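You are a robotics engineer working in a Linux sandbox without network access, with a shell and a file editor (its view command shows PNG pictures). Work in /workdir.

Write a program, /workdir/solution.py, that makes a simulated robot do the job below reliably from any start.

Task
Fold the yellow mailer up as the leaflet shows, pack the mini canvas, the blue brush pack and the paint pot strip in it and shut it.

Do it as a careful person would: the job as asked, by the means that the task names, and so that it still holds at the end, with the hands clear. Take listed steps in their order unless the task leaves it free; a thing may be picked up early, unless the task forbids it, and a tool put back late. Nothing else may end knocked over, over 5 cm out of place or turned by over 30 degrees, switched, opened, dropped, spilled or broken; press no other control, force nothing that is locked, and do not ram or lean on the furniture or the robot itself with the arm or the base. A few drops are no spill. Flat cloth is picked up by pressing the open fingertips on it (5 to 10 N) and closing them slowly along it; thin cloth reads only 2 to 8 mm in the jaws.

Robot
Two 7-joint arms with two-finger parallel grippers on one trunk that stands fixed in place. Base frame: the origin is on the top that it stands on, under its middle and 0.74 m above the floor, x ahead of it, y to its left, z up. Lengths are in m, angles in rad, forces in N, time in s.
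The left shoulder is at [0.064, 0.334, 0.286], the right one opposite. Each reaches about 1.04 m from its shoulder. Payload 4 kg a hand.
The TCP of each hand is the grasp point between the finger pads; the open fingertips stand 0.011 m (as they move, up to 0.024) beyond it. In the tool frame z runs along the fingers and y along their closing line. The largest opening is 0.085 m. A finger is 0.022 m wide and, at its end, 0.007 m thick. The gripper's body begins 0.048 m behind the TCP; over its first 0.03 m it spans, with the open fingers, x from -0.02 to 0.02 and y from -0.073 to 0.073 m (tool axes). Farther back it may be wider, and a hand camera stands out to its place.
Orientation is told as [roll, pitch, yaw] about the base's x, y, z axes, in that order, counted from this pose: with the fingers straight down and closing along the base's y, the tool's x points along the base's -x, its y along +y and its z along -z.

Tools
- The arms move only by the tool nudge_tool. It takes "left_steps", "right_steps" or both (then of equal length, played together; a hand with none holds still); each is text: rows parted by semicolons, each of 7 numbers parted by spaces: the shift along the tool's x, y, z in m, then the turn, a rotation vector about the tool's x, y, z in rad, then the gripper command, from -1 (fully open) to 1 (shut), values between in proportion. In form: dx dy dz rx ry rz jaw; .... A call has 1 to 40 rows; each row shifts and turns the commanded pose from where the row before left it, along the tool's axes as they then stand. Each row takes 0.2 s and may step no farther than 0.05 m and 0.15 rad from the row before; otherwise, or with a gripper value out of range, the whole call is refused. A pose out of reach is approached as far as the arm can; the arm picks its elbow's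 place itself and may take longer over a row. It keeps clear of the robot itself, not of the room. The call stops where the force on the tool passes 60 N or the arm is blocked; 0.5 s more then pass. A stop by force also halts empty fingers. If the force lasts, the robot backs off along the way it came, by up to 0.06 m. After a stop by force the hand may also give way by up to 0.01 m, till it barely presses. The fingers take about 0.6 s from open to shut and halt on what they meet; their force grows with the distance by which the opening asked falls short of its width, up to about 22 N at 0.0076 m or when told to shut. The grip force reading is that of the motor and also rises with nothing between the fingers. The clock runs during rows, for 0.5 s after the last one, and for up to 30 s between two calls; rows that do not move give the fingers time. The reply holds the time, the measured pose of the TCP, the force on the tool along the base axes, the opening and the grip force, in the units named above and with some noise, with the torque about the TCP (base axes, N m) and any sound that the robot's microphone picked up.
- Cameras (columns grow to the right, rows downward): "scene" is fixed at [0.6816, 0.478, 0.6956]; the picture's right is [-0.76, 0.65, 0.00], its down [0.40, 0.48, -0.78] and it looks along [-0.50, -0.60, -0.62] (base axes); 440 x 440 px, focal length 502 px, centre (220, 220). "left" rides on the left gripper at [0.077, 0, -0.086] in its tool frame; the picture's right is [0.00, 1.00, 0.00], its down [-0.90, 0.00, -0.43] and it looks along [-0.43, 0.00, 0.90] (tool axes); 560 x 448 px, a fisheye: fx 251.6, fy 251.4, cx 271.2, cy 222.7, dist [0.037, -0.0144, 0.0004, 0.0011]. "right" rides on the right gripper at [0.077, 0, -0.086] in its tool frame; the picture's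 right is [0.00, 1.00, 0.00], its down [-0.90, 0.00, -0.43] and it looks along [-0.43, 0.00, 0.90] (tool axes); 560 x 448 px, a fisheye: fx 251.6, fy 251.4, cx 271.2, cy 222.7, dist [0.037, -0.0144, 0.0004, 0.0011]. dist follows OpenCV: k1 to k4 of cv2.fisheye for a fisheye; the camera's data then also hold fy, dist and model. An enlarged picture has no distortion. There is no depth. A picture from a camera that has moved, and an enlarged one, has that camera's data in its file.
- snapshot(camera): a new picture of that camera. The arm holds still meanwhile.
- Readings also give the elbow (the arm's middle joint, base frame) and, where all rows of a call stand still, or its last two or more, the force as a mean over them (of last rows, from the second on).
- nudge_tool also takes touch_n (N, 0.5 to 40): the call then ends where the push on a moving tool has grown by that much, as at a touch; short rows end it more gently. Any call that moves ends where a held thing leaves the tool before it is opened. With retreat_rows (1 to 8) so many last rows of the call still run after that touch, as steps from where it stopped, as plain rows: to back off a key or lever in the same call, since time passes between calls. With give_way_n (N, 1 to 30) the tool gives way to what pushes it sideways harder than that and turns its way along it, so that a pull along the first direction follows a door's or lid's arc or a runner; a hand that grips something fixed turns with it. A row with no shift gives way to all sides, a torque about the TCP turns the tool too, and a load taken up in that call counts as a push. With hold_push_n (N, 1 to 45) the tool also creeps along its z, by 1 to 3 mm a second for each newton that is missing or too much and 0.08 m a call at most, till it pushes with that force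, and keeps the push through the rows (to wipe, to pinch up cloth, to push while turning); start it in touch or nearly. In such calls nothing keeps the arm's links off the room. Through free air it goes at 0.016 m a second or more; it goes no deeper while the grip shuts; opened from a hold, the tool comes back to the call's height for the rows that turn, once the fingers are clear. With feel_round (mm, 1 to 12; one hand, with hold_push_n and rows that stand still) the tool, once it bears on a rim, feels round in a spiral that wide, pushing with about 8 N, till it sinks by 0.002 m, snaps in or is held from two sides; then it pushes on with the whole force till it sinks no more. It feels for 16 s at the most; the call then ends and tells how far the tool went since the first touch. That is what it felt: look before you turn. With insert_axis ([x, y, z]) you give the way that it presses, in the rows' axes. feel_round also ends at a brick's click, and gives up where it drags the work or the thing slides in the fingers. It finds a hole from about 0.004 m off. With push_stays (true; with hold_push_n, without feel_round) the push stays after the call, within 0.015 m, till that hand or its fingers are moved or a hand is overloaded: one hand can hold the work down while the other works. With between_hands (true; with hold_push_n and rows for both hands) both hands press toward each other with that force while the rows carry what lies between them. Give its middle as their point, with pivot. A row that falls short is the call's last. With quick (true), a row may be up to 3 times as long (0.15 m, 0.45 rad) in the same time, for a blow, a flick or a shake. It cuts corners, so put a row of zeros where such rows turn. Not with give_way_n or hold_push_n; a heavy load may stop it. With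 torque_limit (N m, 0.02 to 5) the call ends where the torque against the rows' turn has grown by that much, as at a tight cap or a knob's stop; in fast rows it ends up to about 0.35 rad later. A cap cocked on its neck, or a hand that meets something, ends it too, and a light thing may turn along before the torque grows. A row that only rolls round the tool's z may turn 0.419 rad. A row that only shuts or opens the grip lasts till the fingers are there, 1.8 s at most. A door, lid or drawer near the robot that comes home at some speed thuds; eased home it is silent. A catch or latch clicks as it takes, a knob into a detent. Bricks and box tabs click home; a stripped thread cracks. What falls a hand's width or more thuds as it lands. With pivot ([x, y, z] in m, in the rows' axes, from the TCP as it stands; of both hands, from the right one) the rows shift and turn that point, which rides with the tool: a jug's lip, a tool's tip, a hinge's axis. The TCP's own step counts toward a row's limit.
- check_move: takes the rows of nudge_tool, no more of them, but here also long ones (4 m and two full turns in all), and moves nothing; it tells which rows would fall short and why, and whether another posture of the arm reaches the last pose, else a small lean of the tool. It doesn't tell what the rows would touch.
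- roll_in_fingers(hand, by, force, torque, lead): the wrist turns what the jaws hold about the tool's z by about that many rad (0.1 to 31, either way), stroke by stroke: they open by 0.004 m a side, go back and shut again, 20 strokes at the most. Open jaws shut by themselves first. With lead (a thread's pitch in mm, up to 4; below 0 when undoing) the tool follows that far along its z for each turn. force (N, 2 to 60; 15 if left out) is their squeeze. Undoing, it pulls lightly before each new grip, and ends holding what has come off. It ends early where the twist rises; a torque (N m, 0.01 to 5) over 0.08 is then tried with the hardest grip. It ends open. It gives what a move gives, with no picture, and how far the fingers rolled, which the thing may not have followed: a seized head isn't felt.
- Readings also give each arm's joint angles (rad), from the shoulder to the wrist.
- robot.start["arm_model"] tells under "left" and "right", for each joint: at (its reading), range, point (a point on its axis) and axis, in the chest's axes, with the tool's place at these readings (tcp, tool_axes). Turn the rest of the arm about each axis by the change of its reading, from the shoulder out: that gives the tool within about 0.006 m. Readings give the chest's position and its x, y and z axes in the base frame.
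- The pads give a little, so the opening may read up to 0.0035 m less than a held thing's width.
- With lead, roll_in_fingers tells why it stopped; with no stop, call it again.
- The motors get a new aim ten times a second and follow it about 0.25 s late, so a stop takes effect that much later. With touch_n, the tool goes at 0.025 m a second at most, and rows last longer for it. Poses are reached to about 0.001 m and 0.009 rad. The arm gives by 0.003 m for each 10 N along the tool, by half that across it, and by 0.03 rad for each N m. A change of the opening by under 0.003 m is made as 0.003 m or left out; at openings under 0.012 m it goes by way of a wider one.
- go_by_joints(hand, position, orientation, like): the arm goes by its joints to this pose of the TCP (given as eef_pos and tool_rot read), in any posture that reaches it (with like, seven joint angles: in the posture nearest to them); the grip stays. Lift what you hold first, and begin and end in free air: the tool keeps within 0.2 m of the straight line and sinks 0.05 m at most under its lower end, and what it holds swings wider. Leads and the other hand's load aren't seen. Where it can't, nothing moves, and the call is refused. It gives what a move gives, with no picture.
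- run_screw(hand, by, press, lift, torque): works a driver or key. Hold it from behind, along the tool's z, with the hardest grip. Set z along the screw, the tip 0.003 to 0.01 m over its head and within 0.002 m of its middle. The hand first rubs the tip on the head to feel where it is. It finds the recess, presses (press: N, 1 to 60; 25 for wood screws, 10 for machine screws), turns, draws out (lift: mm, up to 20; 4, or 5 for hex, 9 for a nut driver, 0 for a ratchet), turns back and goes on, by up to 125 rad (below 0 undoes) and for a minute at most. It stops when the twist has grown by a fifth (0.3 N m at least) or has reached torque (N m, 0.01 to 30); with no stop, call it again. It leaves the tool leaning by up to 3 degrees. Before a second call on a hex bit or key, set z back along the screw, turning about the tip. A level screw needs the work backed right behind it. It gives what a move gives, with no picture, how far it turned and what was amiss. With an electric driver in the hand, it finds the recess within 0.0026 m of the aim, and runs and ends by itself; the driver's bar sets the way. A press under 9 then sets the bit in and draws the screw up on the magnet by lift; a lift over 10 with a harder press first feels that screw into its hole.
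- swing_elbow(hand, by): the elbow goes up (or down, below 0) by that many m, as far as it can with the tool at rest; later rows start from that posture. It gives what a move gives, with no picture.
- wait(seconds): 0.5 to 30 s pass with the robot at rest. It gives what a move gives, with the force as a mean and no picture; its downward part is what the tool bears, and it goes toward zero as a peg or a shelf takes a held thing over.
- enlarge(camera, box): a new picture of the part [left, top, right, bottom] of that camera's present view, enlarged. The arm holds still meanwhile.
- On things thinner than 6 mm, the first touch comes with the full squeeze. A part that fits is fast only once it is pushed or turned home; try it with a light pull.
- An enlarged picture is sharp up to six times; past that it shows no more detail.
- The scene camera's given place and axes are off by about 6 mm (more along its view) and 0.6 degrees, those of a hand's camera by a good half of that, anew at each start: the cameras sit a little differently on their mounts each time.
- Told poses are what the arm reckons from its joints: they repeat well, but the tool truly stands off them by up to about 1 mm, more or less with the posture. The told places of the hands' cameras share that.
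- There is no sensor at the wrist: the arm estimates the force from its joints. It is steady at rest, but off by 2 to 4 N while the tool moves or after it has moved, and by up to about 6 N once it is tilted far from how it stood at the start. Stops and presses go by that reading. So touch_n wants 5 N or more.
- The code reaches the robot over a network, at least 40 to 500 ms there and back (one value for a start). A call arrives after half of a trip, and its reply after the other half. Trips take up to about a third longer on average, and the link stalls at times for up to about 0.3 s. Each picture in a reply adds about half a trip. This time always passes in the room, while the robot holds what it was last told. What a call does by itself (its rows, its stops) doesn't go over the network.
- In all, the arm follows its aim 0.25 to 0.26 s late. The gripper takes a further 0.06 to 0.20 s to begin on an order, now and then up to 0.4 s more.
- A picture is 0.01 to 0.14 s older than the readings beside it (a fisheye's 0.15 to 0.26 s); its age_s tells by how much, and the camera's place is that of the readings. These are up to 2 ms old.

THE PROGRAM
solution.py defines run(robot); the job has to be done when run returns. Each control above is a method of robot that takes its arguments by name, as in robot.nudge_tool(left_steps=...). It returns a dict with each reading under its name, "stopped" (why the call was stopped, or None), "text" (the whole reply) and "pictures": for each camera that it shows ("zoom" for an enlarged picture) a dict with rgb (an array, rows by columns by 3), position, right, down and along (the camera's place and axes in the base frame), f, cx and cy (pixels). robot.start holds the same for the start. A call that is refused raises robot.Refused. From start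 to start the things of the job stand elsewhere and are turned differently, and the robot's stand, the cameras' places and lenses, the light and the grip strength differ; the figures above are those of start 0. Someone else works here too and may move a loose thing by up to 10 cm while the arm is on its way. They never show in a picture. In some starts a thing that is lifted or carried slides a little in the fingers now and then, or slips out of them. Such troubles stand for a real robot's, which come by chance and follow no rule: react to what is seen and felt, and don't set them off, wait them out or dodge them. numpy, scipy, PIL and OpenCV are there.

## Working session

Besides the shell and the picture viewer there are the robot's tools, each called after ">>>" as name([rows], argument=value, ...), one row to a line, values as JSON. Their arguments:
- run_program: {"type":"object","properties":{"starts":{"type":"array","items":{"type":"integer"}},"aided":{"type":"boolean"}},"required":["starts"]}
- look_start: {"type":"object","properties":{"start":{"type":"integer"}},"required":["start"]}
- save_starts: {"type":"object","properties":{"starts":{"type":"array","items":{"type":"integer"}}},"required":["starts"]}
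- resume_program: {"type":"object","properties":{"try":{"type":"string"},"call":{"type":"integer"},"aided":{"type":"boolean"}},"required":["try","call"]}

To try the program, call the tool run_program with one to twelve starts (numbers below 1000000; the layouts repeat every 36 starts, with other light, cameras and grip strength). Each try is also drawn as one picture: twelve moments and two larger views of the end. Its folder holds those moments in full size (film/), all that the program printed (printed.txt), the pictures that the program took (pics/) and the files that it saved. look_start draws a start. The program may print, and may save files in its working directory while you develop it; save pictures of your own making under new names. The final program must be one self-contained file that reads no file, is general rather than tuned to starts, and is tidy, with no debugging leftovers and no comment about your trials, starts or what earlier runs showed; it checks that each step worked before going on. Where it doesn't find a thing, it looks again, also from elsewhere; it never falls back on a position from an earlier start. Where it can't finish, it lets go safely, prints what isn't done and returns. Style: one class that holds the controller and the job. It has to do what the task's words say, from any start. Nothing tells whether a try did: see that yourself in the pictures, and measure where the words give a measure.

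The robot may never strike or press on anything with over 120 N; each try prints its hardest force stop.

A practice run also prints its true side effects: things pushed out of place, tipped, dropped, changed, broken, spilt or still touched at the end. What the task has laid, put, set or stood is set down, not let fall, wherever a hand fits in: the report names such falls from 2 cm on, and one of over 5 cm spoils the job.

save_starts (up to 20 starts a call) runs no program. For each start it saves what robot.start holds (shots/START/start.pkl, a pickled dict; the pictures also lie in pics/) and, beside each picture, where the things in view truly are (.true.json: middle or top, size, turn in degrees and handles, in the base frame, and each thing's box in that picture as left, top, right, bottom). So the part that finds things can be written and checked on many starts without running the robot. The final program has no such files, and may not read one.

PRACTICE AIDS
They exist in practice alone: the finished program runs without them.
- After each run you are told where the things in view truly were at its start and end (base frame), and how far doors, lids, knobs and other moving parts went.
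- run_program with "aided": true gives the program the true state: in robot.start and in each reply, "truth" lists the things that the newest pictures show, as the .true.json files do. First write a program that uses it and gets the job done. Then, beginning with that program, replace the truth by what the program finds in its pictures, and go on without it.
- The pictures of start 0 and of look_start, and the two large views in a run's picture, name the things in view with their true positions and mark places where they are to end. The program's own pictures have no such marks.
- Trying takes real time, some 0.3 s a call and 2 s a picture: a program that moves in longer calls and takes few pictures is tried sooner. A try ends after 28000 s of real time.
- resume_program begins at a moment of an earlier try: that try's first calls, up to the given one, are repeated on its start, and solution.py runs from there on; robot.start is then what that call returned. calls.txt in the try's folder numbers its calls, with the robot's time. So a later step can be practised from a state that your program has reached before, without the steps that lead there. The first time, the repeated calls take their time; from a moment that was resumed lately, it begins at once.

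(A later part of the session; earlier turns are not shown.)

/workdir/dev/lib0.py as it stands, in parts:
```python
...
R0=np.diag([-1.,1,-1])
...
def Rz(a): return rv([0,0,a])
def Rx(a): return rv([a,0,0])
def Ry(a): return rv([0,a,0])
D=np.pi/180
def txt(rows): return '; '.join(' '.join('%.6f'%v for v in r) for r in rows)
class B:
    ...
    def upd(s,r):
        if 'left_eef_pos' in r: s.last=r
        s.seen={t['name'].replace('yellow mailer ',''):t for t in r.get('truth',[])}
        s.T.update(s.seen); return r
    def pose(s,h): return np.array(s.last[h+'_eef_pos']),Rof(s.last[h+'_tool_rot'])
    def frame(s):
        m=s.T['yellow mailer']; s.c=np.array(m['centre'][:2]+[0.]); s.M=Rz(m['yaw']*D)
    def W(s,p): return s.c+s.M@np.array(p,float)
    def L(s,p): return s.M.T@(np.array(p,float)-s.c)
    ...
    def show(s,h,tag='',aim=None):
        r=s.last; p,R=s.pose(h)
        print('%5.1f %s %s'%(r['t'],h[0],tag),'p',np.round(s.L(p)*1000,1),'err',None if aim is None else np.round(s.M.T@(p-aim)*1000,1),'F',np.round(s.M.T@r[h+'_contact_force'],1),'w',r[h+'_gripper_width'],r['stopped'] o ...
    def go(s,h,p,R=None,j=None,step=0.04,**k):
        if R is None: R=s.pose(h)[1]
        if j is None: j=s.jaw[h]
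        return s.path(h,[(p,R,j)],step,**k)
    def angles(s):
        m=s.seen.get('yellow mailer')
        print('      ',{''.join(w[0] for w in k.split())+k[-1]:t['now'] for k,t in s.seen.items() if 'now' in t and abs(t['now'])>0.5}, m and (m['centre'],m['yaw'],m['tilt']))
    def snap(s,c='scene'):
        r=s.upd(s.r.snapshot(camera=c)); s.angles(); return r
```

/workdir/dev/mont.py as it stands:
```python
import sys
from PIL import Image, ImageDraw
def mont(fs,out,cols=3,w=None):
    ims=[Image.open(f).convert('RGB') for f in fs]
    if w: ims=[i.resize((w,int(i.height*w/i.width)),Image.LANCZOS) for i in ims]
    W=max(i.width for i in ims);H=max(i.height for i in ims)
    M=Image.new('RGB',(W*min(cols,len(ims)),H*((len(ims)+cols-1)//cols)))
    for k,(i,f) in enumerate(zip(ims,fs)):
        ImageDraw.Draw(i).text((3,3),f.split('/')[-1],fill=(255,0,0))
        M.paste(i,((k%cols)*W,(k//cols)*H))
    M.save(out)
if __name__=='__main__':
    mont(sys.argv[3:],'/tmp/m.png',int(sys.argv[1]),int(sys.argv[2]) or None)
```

View /tmp/m0.png

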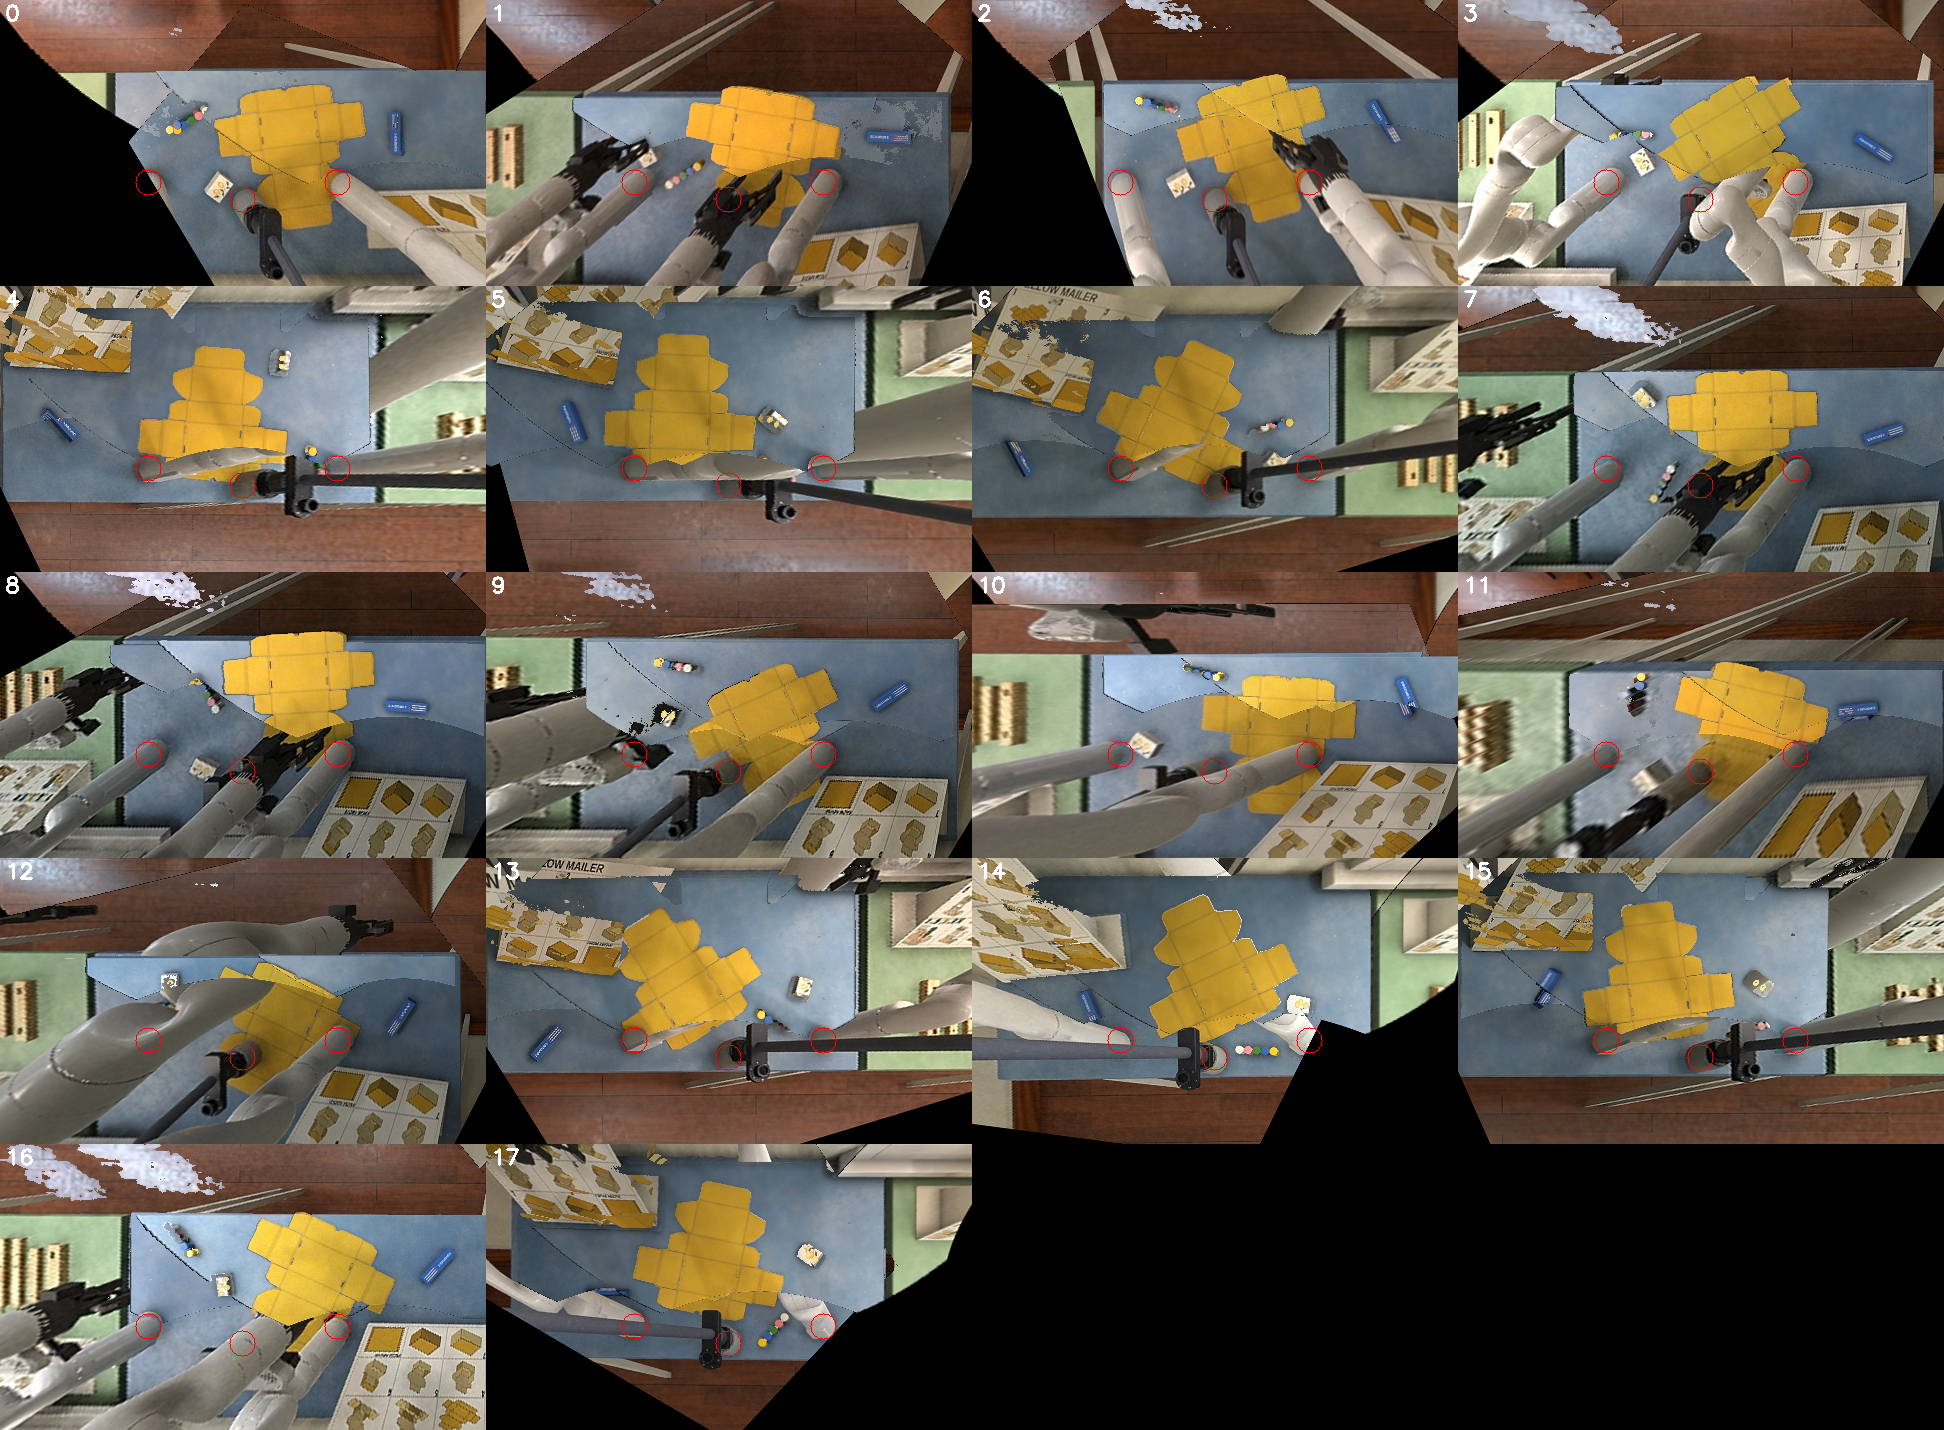

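View /tmp/m1.png

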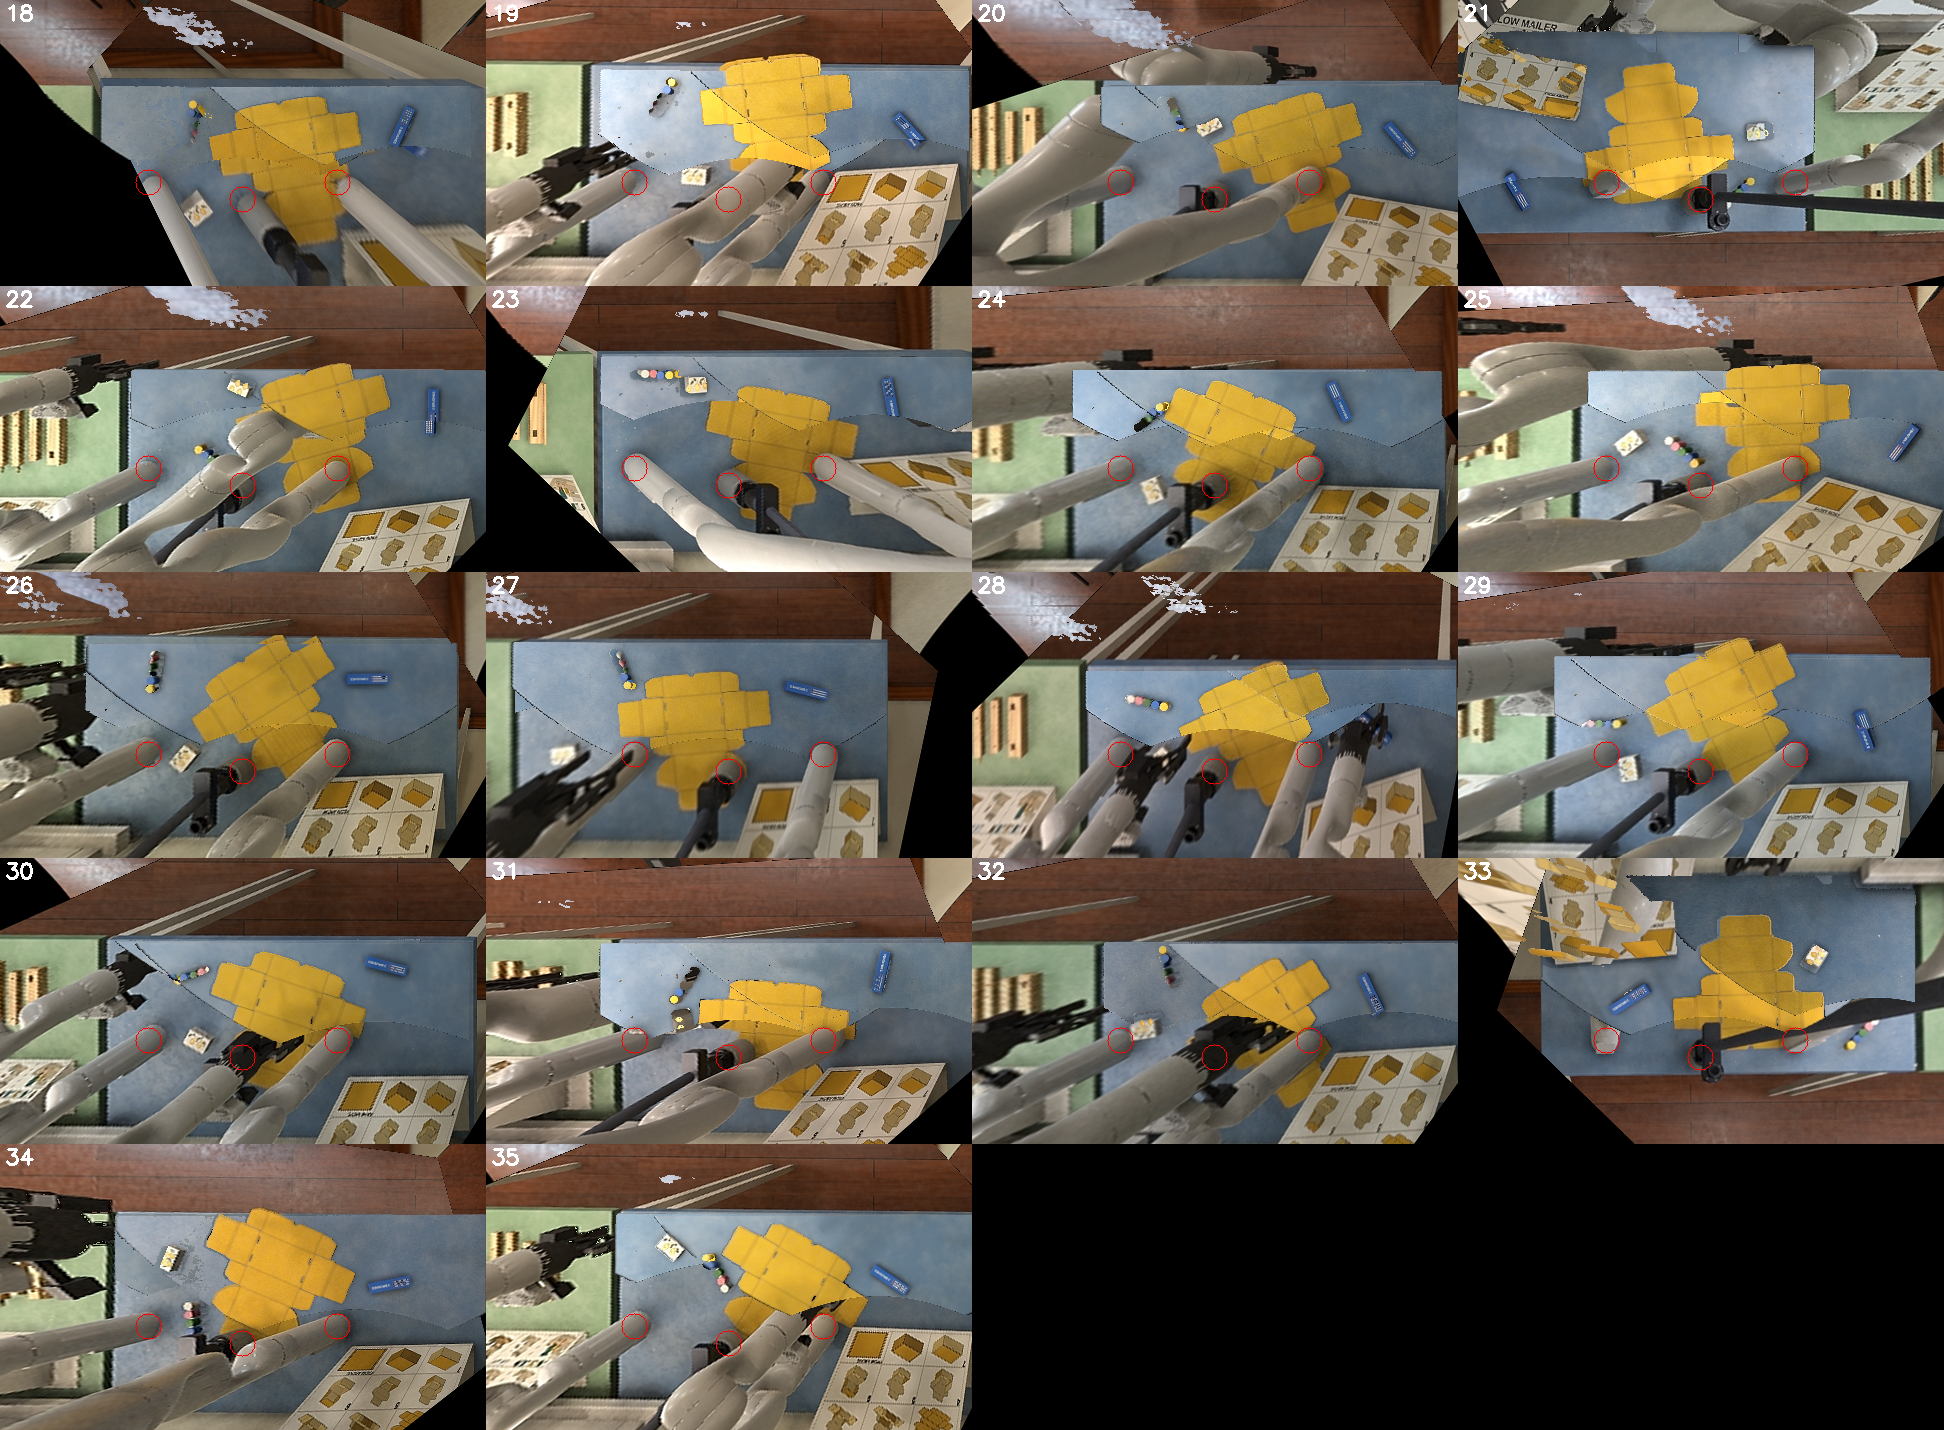

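```bash
cd /workdir; cat >> dev/lib0.py <<'E'
def tool(M,xdir,zdir=(0,0,-1)):
    z=np.array(zdir,float); z/=np.linalg.norm(z); x=np.array(xdir,float); x=x-z*(x@z); x/=np.linalg.norm(x)
    return M@np.column_stack([x,np.cross(z,x),z])
TIP=0.0242
E
cat dev/lib0.py > solution.py; cat >> solution.py <<'E'
def run(robot):
    b=B(robot); b.frame(); W=b.W; M=b.M
    RL=tool(M,[0,1,0],[-0.3,0,-1])
    RR=tool(M,[0,1,0])
    b.go('right',W([-0.28,0,0.25]),RR,j=1)
    b.go('left',W([0.05,0.0,0.15]),RL,j=1)
    b.go('left',W([0.05,0.0,0.03]))
    r=b.upd(robot.nudge_tool(left_steps='0 0 0 0 0 0 1;'*9+'0 0 0 0 0 0 1',hold_push_n=15,push_stays=True)); b.show('left','hold')
    b.snap()
    b.go('right',W([-0.275,0,0.03]),RR)
    b.go('right',W([-0.275,0,0.015]),RR,touch_n=6,tag='table',step=0.002)
    b.upd(robot.wait(seconds=0.5)); b.show('right')
    z=b.pose('right')[0][2]
    b.go('right',W([-0.275,0,z+0.0008]),RR)
    b.go('right',W([-0.255,0,z+0.0008]),RR,touch_n=6,tag='edge',step=0.002)
    b.upd(robot.wait(seconds=0.5)); b.show('right')
    b.snap('right')
    p=b.L(b.pose('right')[0])
    b.go('right',W(p+[0.0008,0,0]),RR); b.angles()
    for a in (3,6,10,15,20,30,40):
        b.go('right',W(p+[0.0008+0.073*(1-np.cos(a*D)),0,0.073*np.sin(a*D)]),RR,step=0.003,tag=str(a)); b.angles()
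        if a in (6,20,40): b.snap('right')
    b.snap()
E
```

```text
(no output)
```

>>> run_program(starts=[7], aided=true)

```text
start 7: the program ran to its end; ended at 33 s after 24 calls; force stops 0; side effects: kit box is still touched; picture: runs/007_start7/film.png
truly, at the start (base frame, m): yellow mailer middle [0.265, -0.14, 0.002], turned 92.0 degrees; mini canvas middle [0.324, 0.194, 0.008], turned -138.0 degrees; yellow mailer inside top [0.261, -0.141, 0.003], turned 92.0 degrees; blue brush pack middle [0.186, -0.63, 0.008], turned 108.0 degrees; paint pot strip middle [0.041, 0.128, 0.009], turned -30.0 degrees; yellow mailer left inner wall middle [0.272, -0.362, 0.002], turned to 0.0 degrees (shut 90.0, open 0.0); yellow mailer left wall top middle [0.271, -0.322, 0.002], turned to 0.0 degrees (shut 90.0, open 0.0); yellow mailer left front ear middle [0.369, -0.266, 0.002], turned to -0.0 degrees (shut 90.0, open 0.0); yellow mailer left outer wall middle [0.269, -0.281, 0.002], turned to -0.0 degrees (shut 90.0, open 0.0); yellow mailer right front ear middle [0.362, -0.009, 0.002], turned to -0.0 degrees (shut 90.0, open 0.0); yellow mailer front wall middle [0.367, -0.137, 0.002], turned to 0.0 degrees (shut 90.0, open 0.0); yellow mailer left back ear middle [0.169, -0.272, 0.002], turned to 0.0 degrees (shut 90.0, open 0.0); yellow mailer right outer wall middle [0.261, 0.001, 0.002], turned to -0.0 degrees (shut 90.0, open 0.0); yellow mailer right wall top middle [0.26, 0.041, 0.002], turned to 0.0 degrees (shut 90.0, open 0.0)
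truly, at the end (base frame, m): yellow mailer middle [0.266, -0.142, 0.002], turned 92.0 degrees; mini canvas middle [0.324, 0.194, 0.008], turned -138.0 degrees; yellow mailer inside top [0.262, -0.142, 0.003], turned 92.0 degrees; blue brush pack middle [0.186, -0.63, 0.008], turned 108.0 degrees; paint pot strip middle [0.041, 0.128, 0.009], turned -30.0 degrees; yellow mailer left inner wall middle [0.272, -0.364, 0.002], turned to -0.0 degrees (shut 90.0, open 0.0); yellow mailer left wall top middle [0.271, -0.323, 0.002], turned to -0.0 degrees (shut 90.0, open 0.0); yellow mailer right outer wall middle [0.261, -0.001, 0.002], turned to 0.0 degrees (shut 90.0, open 0.0); yellow mailer front wall middle [0.367, -0.139, 0.002], turned to 0.0 degrees (shut 90.0, open 0.0); yellow mailer back wall middle [0.164, -0.144, 0.002], turned to 0.0 degrees (shut 90.0, open 0.0); yellow mailer left outer wall middle [0.27, -0.282, 0.002], turned to 0.0 degrees (shut 90.0, open 0.0); yellow mailer right back ear middle [0.162, -0.016, 0.002], turned to 0.0 degrees (shut 90.0, open 0.0); yellow mailer right front ear middle [0.362, -0.01, 0.002], turned to 0.0 degrees (shut 90.0, open 0.0); yellow mailer right wall top middle [0.26, 0.04, 0.002], turned to -0.0 degrees (shut 90.0, open 0.0); yellow mailer left front ear middle [0.369, -0.267, 0.002], turned to -0.0 degrees (shut 90.0, open 0.0); yellow mailer left back ear middle [0.169, -0.273, 0.002], turned to 0.0 degrees (shut 90.0, open 0.0)
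truly, parts that move: yellow mailer left inner wall turns from 90 (shut) to 0 (open) degrees: 0 at the start, 0 to 0 on the way, -0 at the end; yellow mailer left wall top turns from 90 (shut) to 0 (open) degrees: 0 at the start, 0 to 0 on the way, -0 at the end; yellow mailer left front ear turns from 90 (shut) to 0 (open) degrees: -0 at the start, -0 to -0 on the way, -0 at the end; yellow mailer left outer wall turns from 90 (shut) to 0 (open) degrees: -0 at the start, -0 to -0 on the way, 0 at the end; yellow mailer right front ear turns from 90 (shut) to 0 (open) degrees: -0 at the start, -0 to -0 on the way, 0 at the end; yellow mailer front wall turns from 90 (shut) to 0 (open) degrees: 0 at the start, 0 to 0 on the way, 0 at the end; yellow mailer left back ear turns from 90 (shut) to 0 (open) degrees: 0 at the start, 0 to 0 on the way, 0 at the end; yellow mailer right outer wall turns from 90 (shut) to 0 (open) degrees: -0 at the start, -0 to -0 on the way, 0 at the end
[-0.1 -0.6  1.4] w 0.0  
  7.9 l hold p [48.1 -1.1 26.4] err None F [ 5.6  0.8 14.6] w 0.0  
       {} ([0.265, -0.141, 0.002], 92.0, 0)
 14.4 r  p [-274.1    0.7   30.4] err [0.9 0.7 0.4] F [-0.8 -2.1 -1.6] w 0.0  
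 16.1 r table p [-275.1   -0.3   23.9] err [-0.1 -0.3  8.9] F [-0.3 -1.  -1.7] w 0.0 stopped in row 6 (right hand): the force on the tool changed by as much as was asked; the commanded pose now lies on the row's line, as far along as the tool got ["stopped in row 6 (right hand): the force on the tool changed by as much as was asked; the commanded pose now lies on the row's line, as far along as the tool got"]
 17.2 r  p [-274.9   -0.3   23.9] err None F [-0.4 -0.6 -1.9] w 0.0  
 17.9 r  p [-274.7   -0.4   24.6] err [ 0.3 -0.4 -0.1] F [-0.8  0.3 -2.9] w 0.0  
 20.3 r edge p [-263.1   -2.3   26.8] err [-8.1 -2.3  2.1] F [-2.4  1.   1. ] w 0.0 stopped in row 8 (right hand): the force on the tool changed by as much as was asked; the commanded pose now lies on the row's line, as far along as the tool got ["stopped in row 8 (right hand): the force on the tool changed by as much as was asked; the commanded pose now lies on the row's line, as far along as the tool got"]
 21.3 r  p [-262.2   -2.5   26.4] err None F [-3.6  0.3  1.3] w 0.0  
       {} ([0.266, -0.141, 0.002], 92.0, 0)
 22.2 r  p [-262.    -3.2   26.5] err [-0.5 -0.6  0.1] F [-3.4  0.9  1.3] w 0.0  
       {} ([0.266, -0.141, 0.002], 92.0, 0)
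 23.9 r 3 p [-260.7   -2.3   28.7] err [ 0.6  0.2 -1.5] F [-1.  -0.4 -0.9] w 0.0  
       {} ([0.266, -0.141, 0.002], 92.0, 0)
 24.9 r 6 p [-260.7   -2.6   34.3] err [ 0.3 -0.1  0.3] F [ 0.1 -1.5 -1.1] w 0.0  
       {} ([0.266, -0.141, 0.002], 92.0, 0)
       {} ([0.266, -0.141, 0.002], 92.0, 0)
 26.0 r 10 p [-260.8   -2.5   39.1] err [-0.5  0.1  0. ] F [ 0.2 -2.7 -2.4] w 0.0  
       {} ([0.266, -0.141, 0.002], 92.0, 0)
 27.4 r 15 p [-258.4   -1.4   45.8] err [0.6 1.2 0.5] F [ 0.2 -2.2 -1.9] w 0.0  
       {} ([0.266, -0.141, 0.002], 92.0, 0)
 29.2 r 20 p [-257.2   -3.7   51.1] err [-0.1 -1.2 -0.3] F [ 0.6 -0.5 -1. ] w 0.0  
       {} ([0.266, -0.141, 0.002], 92.0, 0)
       {} ([0.266, -0.141, 0.002], 92.0, 0)
 30.9 r 30 p [-251.4   -2.5   62.7] err [ 0.2  0.  -0.2] F [-0.7 -1.8 -0.7] w 0.0  
       {} ([0.266, -0.142, 0.002], 92.0, 0)
 32.4 r 40 p [-244.8   -2.8   74.2] err [-0.5 -0.2  0.9] F [-1.8 -1.3 -1.6] w 0.0  
       {} ([0.266, -0.142, 0.002], 92.0, 0)
       {} ([0.266, -0.142, 0.002], 92.0, 0)
       {} ([0.266, -0.142, 0.002], 92.0, 0)
```

```bash
cd /workdir; python3 dev/mont.py 2 0 $(ls runs/007_start7/pics/*right.png | tail -n +2)
```

```text
(no output)
```

View /tmp/m.png

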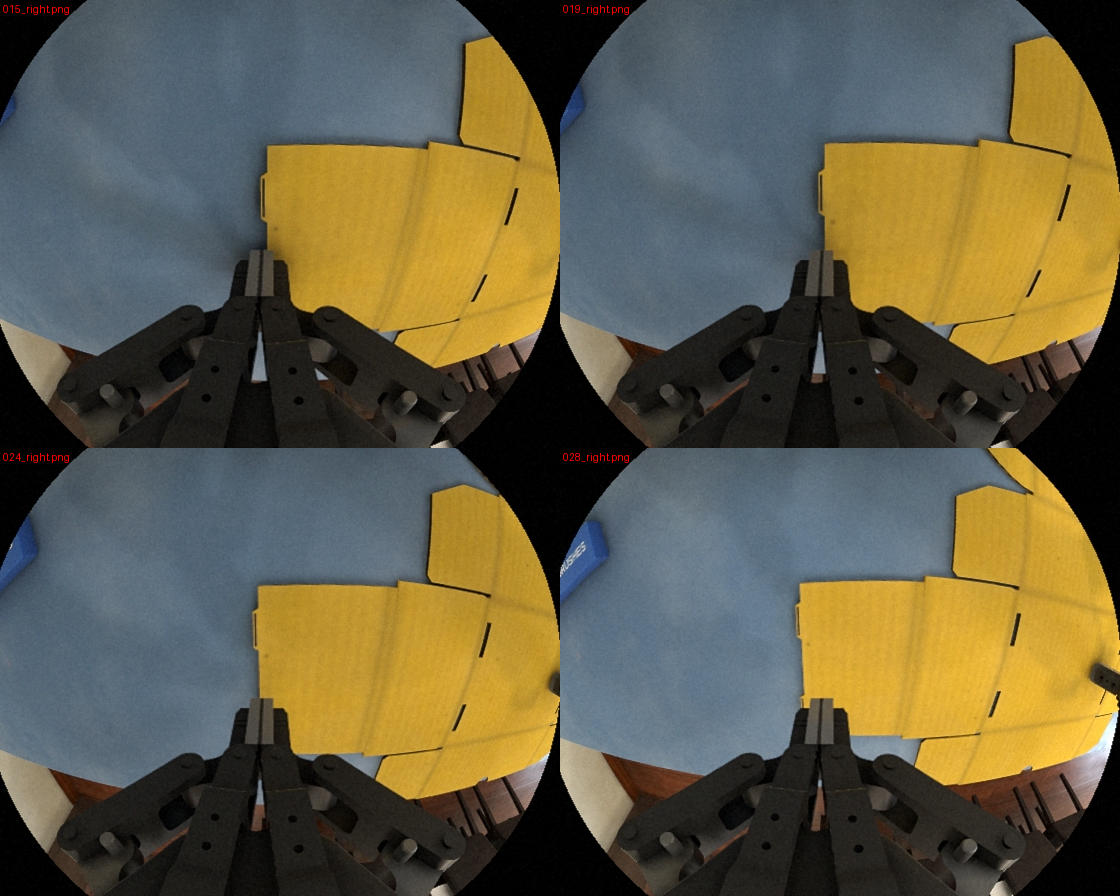

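```bash
cd /workdir; sed -i "s/r\['stopped'\] or '', \[l for l in r\['text'\].split('\\\\n') if not l.startswith(('t:','left','right','chest'))\] or ''/(r['stopped'] or '')[:75], [l[:90] for l in r['text'].split('\\\\n') if not l.startswith(('t:','left','right','chest','stopped'))] or ''/" dev/lib0.py; grep -n "stopped" dev/lib0.py; cat dev/lib0.py > solution.py; cat >> solution.py <<'E'
def run(robot):
    b=B(robot); b.frame(); b.c=np.array([0.27,0.33,0]); b.M=np.eye(3); W=b.W; M=b.M
    b.c=np.array([0.45,0.0,0]);b.c=np.array([0.42,-0.15,0])
    b.go('left',[0.3,0.3,0.35])
    for j,lst in ((1,[(0,0),(0,10),(0,20),(0,30),(0,45),(0,-20),(15,0),(30,0),(45,0),(60,0),(-20,0)]),(-1,[(0,0),(0,15),(0,30),(30,0)])):
      for ax,ay in lst:
        R=Rz(90*D)@R0
        R=R@Ry(-ax*D)@Rx(ay*D)
        sup=lambda R: max((R@np.array([sx*0.011,sy*(0.007 if j>0 else 0.0497),0.024 if j>0 else 0.011]))[2]*-1 for sx in(-1,1) for sy in (-1,1))
        z=sup(R)
        rows=b.rows('right',[(W([0,0,0.08]),R,j),(W([0,0,z+0.004]),R,j)])
        b.upd(robot.nudge_tool(right_steps=txt(rows)))
        rows=b.rows('right',[(W([0,0,z-0.008]),R,j)],0.001)
        r=b.upd(robot.nudge_tool(right_steps=txt(rows),touch_n=5))
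        p,Q=b.pose('right')
        s='%d ax %d ay %d  z %.1f pred %.1f  F %s w %s'%(j,ax,ay,p[2]*1000,sup(Q)*1000,r['right_contact_force'],r['right_gripper_width'])
        r=b.upd(robot.nudge_tool(right_steps='0 0 0 0 0 0 %d;'%j*7+'0 0 0 0 0 0 %d'%j,hold_push_n=12))
        p,Q=b.pose('right')
        print(s,'| z %.1f pred %.1f F %s w %s'%(p[2]*1000,sup(Q)*1000,r['right_contact_force'],r['right_gripper_width']))
        b.upd(robot.nudge_tool(right_steps='0 0 -0.03 0 0 0 %d'%j))
E
```

```text
41:            if r['stopped']: break
45:        print('%5.1f %s %s'%(r['t'],h[0],tag),'p',np.round(s.L(p)*1000,1),'err',None if aim is None else np.round(s.M.T@(p-aim)*1000,1),'F',np.round(s.M.T@r[h+'_contact_force'],1),'w',r[h+'_gripper_width'],(r['stopped'] or '')[:75], [l[:90] for l in r['text'].split('\n') if not l.startswith(('t:','left','right','chest','stopped'))] or '')
```

>>> run_program(starts=[5])

```text
start 5: the program crashed; ended at 0 s after 0 calls; force stops 0; side effects: none; picture: runs/008_start5/film.png
truly, at the start (base frame, m): yellow mailer middle [0.192, 0.169, 0.002], turned -92.0 degrees; mini canvas middle [0.23, -0.153, 0.008], turned -129.0 degrees; yellow mailer inside top [0.196, 0.169, 0.003], turned -92.0 degrees; blue brush pack middle [0.221, 0.527, 0.008], turned 21.0 degrees; paint pot strip middle [0.042, -0.153, 0.009], turned -147.0 degrees; leaflet middle [0.474, 0.593, 0.133], turned -101.0 degrees; yellow mailer right lid wing middle [0.389, 0.041, 0.002], turned to 0.0 degrees (shut 90.0, open 0.0); yellow mailer right back ear middle [0.287, 0.036, 0.002], turned to 0.0 degrees (shut 90.0, open 0.0); yellow mailer lid middle [0.393, 0.161, 0.002], turned to -0.0 degrees (shut 90.0, open 0.0); yellow mailer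 back wall middle [0.294, 0.165, 0.002], turned to -0.0 degrees (shut 90.0, open 0.0); yellow mailer tuck flap middle [0.489, 0.158, 0.002], turned to -0.0 degrees (shut 90.0, open 0.0); yellow mailer right outer wall middle [0.187, 0.028, 0.002], turned to -0.0 degrees (shut 90.0, open 0.0); yellow mailer right wall top middle [0.185, -0.013, 0.002], turned to 0.0 degrees (shut 90.0, open 0.0); yellow mailer right inner wall middle [0.184, -0.053, 0.002], turned to 0.0 degrees (shut 90.0, open 0.0); yellow mailer left lid wing middle [0.398, 0.281, 0.002], turned to 0.0 degrees (shut 90.0, open 0.0); yellow mailer left inner wall middle [0.2, 0.391, 0.002], turned to 0.0 degrees (shut 90.0, open 0.0)
truly, at the end (base frame, m): yellow mailer middle [0.192, 0.169, 0.002], turned -92.0 degrees; mini canvas middle [0.23, -0.153, 0.008], turned -129.0 degrees; yellow mailer inside top [0.196, 0.169, 0.003], turned -92.0 degrees; blue brush pack middle [0.221, 0.527, 0.008], turned 21.0 degrees; paint pot strip middle [0.042, -0.153, 0.009], turned -147.0 degrees; leaflet middle [0.474, 0.593, 0.133], turned -101.0 degrees; yellow mailer right lid wing middle [0.389, 0.041, 0.002], turned to 0.0 degrees (shut 90.0, open 0.0); yellow mailer right back ear middle [0.287, 0.036, 0.002], turned to 0.0 degrees (shut 90.0, open 0.0); yellow mailer lid middle [0.393, 0.161, 0.002], turned to -0.0 degrees (shut 90.0, open 0.0); yellow mailer back wall middle [0.294, 0.165, 0.002], turned to -0.0 degrees (shut 90.0, open 0.0); yellow mailer tuck flap middle [0.489, 0.158, 0.002], turned to -0.0 degrees (shut 90.0, open 0.0); yellow mailer right outer wall middle [0.187, 0.028, 0.002], turned to -0.0 degrees (shut 90.0, open 0.0); yellow mailer right wall top middle [0.185, -0.013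, 0.002], turned to 0.0 degrees (shut 90.0, open 0.0); yellow mailer right inner wall middle [0.184, -0.053, 0.002], turned to 0.0 degrees (shut 90.0, open 0.0); yellow mailer left lid wing middle [0.398, 0.281, 0.002], turned to 0.0 degrees (shut 90.0, open 0.0); yellow mailer left inner wall middle [0.2, 0.391, 0.002], turned to 0.0 degrees (shut 90.0, open 0.0)
truly, parts that move: yellow mailer right lid wing turns from 90 (shut) to 0 (open) degrees: 0 at the start, 0 to 0 on the way, 0 at the end; yellow mailer right back ear turns from 90 (shut) to 0 (open) degrees: 0 at the start, 0 to 0 on the way, 0 at the end; yellow mailer lid turns from 90 (shut) to 0 (open) degrees: -0 at the start, -0 to -0 on the way, -0 at the end; yellow mailer back wall turns from 90 (shut) to 0 (open) degrees: -0 at the start, -0 to -0 on the way, -0 at the end; yellow mailer tuck flap turns from 90 (shut) to 0 (open) degrees: -0 at the start, -0 to -0 on the way, -0 at the end; yellow mailer right outer wall turns from 90 (shut) to 0 (open) degrees: -0 at the start, -0 to -0 on the way, -0 at the end; yellow mailer right wall top turns from 90 (shut) to 0 (open) degrees: 0 at the start, 0 to 0 on the way, 0 at the end; yellow mailer right inner wall turns from 90 (shut) to 0 (open) degrees: 0 at the start, 0 to 0 on the way, 0 at the end
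Traceback (most recent call last):
  File "solution.py", line 60, in run
    b=B(robot); b.frame(); b.c=np.array([0.27,0.33,0]); b.M=np.eye(3); W=b.W; M=b.M
                ~~~~~~~^^
  File "solution.py", line 23, in frame
    m=s.T['yellow mailer']; s.c=np.array(m['centre'][:2]+[0.]); s.M=Rz(m['yaw']*D)
      ~~~^^^^^^^^^^^^^^^^^
KeyError: 'yellow mailer'
```

>>> run_program(starts=[5], aided=true)

```text
start 5: the program crashed; ended at 34 s after 19 calls; force stops 0; side effects: none; picture: runs/009_start5/film.png
truly, at the start (base frame, m): yellow mailer middle [0.192, 0.169, 0.002], turned -92.0 degrees; mini canvas middle [0.23, -0.153, 0.008], turned -129.0 degrees; yellow mailer inside top [0.196, 0.169, 0.003], turned -92.0 degrees; blue brush pack middle [0.221, 0.527, 0.008], turned 21.0 degrees; paint pot strip middle [0.042, -0.153, 0.009], turned -147.0 degrees; leaflet middle [0.474, 0.593, 0.133], turned -101.0 degrees; yellow mailer right lid wing middle [0.389, 0.041, 0.002], turned to 0.0 degrees (shut 90.0, open 0.0); yellow mailer right back ear middle [0.287, 0.036, 0.002], turned to 0.0 degrees (shut 90.0, open 0.0); yellow mailer lid middle [0.393, 0.161, 0.002], turned to -0.0 degrees (shut 90.0, open 0.0); yellow mailer back wall middle [0.294, 0.165, 0.002], turned to -0.0 degrees (shut 90.0, open 0.0); yellow mailer tuck flap middle [0.489, 0.158, 0.002], turned to -0.0 degrees (shut 90.0, open 0.0); yellow mailer right outer wall middle [0.187, 0.028, 0.002], turned to -0.0 degrees (shut 90.0, open 0.0); yellow mailer right wall top middle [0.185, -0.013, 0.002], turned to 0.0 degrees (shut 90.0, open 0.0); yellow mailer right inner wall middle [0.184, -0.053, 0.002], turned to 0.0 degrees (shut 90.0, open 0.0); yellow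 mailer left lid wing middle [0.398, 0.281, 0.002], turned to 0.0 degrees (shut 90.0, open 0.0); yellow mailer left inner wall middle [0.2, 0.391, 0.002], turned to 0.0 degrees (shut 90.0, open 0.0)
truly, at the end (base frame, m): yellow mailer middle [0.192, 0.169, 0.002], turned -92.0 degrees; mini canvas middle [0.23, -0.153, 0.008], turned -129.0 degrees; yellow mailer inside top [0.196, 0.169, 0.003], turned -92.0 degrees; blue brush pack middle [0.221, 0.527, 0.008], turned 21.0 degrees; yellow mailer right lid wing middle [0.389, 0.041, 0.002], turned to 0.0 degrees (shut 90.0, open 0.0); yellow mailer right back ear middle [0.287, 0.036, 0.002], turned to 0.0 degrees (shut 90.0, open 0.0); yellow mailer right inner wall middle [0.184, -0.053, 0.002], turned to 0.0 degrees (shut 90.0, open 0.0); yellow mailer right wall top middle [0.185, -0.013, 0.002], turned to 0.0 degrees (shut 90.0, open 0.0); yellow mailer right outer wall middle [0.187, 0.028, 0.002], turned to -0.0 degrees (shut 90.0, open 0.0); yellow mailer lid middle [0.393, 0.161, 0.002], turned to -0.0 degrees (shut 90.0, open 0.0); yellow mailer tuck flap middle [0.489, 0.158, 0.002], turned to -0.0 degrees (shut 90.0, open 0.0); yellow mailer back wall middle [0.294, 0.165, 0.002], turned to -0.0 degrees (shut 90.0, open 0.0); yellow mailer left back ear middle [0.297, 0.294, 0.002], turned to 0.0 degrees (shut 90.0, open 0.0); yellow mailer left lid wing middle [0.398, 0.281, 0.002], turned to 0.0 degrees (shut 90.0, open 0.0); yellow mailer left outer wall middle [0.197, 0.31, 0.002], turned to -0.0 degrees (shut 90.0, open 0.0); yellow mailer left wall top middle [0.199, 0.35, 0.002], turned to 0.0 degrees (shut 90.0, open 0.0)
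truly, parts that move: yellow mailer right lid wing turns from 90 (shut) to 0 (open) degrees: 0 at the start, 0 to 0 on the way, 0 at the end; yellow mailer right back ear turns from 90 (shut) to 0 (open) degrees: 0 at the start, 0 to 0 on the way, 0 at the end; yellow mailer lid turns from 90 (shut) to 0 (open) degrees: -0 at the start, -0 to -0 on the way, -0 at the end; yellow mailer back wall turns from 90 (shut) to 0 (open) degrees: -0 at the start, -0 to -0 on the way, -0 at the end; yellow mailer tuck flap turns from 90 (shut) to 0 (open) degrees: -0 at the start, -0 to -0 on the way, -0 at the end; yellow mailer right outer wall turns from 90 (shut) to 0 (open) degrees: -0 at the start, -0 to -0 on the way, -0 at the end; yellow mailer right wall top turns from 90 (shut) to 0 (open) degrees: 0 at the start, 0 to 0 on the way, 0 at the end; yellow mailer right inner wall turns from 90 (shut) to 0 (open) degrees: 0 at the start, 0 to 0 on the way, 0 at the end
  2.4 l  p [-120.1  449.9  349.9] err [-0.1 -0.1 -0.1] F [ 0.8  1.6 -1.9] w 0.0852  
1 ax 0 ay 0  z 24.3 pred 24.0  F [0.0, -0.1, 0.1] w 0.0 | z 24.2 pred 24.0 F [-2.3, -1.7, 11.2] w 0.0
1 ax 0 ay 10  z 24.4 pred 24.9  F [-0.1, 0.4, 1.0] w 0.0 | z 24.3 pred 24.9 F [-3.6, -1.6, 10.7] w 0.0
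1 ax 0 ay 20  z 23.9 pred 25.0  F [-0.4, -0.4, 0.4] w 0.0 | z 23.8 pred 25.0 F [-4.8, -1.6, 11.9] w 0.0
1 ax 0 ay 30  z 23.1 pred 24.3  F [-0.6, -0.1, 0.3] w 0.0 | z 22.6 pred 24.3 F [-4.9, 0.1, 11.4] w 0.0
Traceback (most recent call last):
  File "solution.py", line 72, in run
    r=b.upd(robot.nudge_tool(right_steps=txt(rows),touch_n=5))
            ~~~~~~~~~~~~~~~~^^^^^^^^^^^^^^^^^^^^^^^^^^^^^^^^^
Refused: steps must be text of numbers, spaces and semicolons
```

```bash
cd /workdir; sed -i "s/'%.6f'%v/'%.5f'%v/" dev/lib0.py; cat dev/lib0.py > solution.py; cat >> solution.py <<'E'
def run(robot):
    b=B(robot); b.frame(); b.M=np.eye(3); W=b.W; M=b.M
    b.c=np.array([0.42,-0.15,0])
    b.go('left',[0.3,0.3,0.35])
    # left camera looks at right fingers
    Rr=R0.copy()
    b.go('right',[0.42,-0.1,0.2],Rr,j=1)
    cam_dir=np.array([-0.43,0,0.9]); 
    RL=tool(M,[0,0,1],[0,-1,0.45])
    def look(target,RL,dist):
        return np.array(target)-RL@cam_dir*dist-RL@np.array([0.077,0,-0.086])
    RL=Rz(0)@tool(M,[0,0,1],[0,-1,0.0])
    b.go('left',[0.42,0.1,0.19],RL)
    print(b.last['left_joint angles'])
    for yaw in (0,90):
        for j in (1,-1):
            b.go('right',[0.42,-0.1 if j>0 else -0.1,0.2],Rz(yaw*D)@R0,j=j)
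            b.upd(robot.wait(seconds=1))
            robot.snapshot(camera='left')
            robot.enlarge(camera='left',box=[190,130,350,290])
    b.go('left',[0.3,0.3,0.35],R0)
    for j,lst in ((1,[(0,5),(0,15),(0,-37),(0,-45),(0,-30),(0,-15),(8,0),(15,0),(30,0),(45,0),(-20,0)]),(-1,[(0,0),(0,-15),(0,-30),(30,0)])):
      for ax,ay in lst:
        R=Rz(90*D)@R0
        R=R@Ry(-ax*D)@Rx(ay*D)
        sup=lambda R: max((R@np.array([sx*0.011,sy*(0.007 if j>0 else 0.0497),0.024 if j>0 else 0.011]))[2]*-1 for sx in(-1,1) for sy in (-1,1))
        z=sup(R)
        rows=b.rows('right',[(W([0,0,0.08]),R,j),(W([0,0,z+0.004]),R,j)])
        r=b.upd(robot.nudge_tool(right_steps=txt(rows)))
        if np.linalg.norm(b.pose('right')[0]-W([0,0,z+0.004]))>0.004:
            print(j,ax,ay,'short',r['text']); continue
        rows=b.rows('right',[(W([0,0,z-0.008]),R,j)],0.001)
        r=b.upd(robot.nudge_tool(right_steps=txt(rows),touch_n=5))
        p,Q=b.pose('right')
        s='%d ax %d ay %d  z %.1f pred %.1f  F %s w %s'%(j,ax,ay,p[2]*1000,sup(Q)*1000,r['right_contact_force'],r['right_gripper_width'])
        r=b.upd(robot.nudge_tool(right_steps='0 0 0 0 0 0 %d;'%j*7+'0 0 0 0 0 0 %d'%j,hold_push_n=12))
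        p,Q=b.pose('right')
        print(s,'| z %.1f pred %.1f F %s w %s'%(p[2]*1000,sup(Q)*1000,r['right_contact_force'],r['right_gripper_width']))
        b.upd(robot.nudge_tool(right_steps='0 0 -0.03 0 0 0 %d'%j))
E
```

```text
(no output)
```

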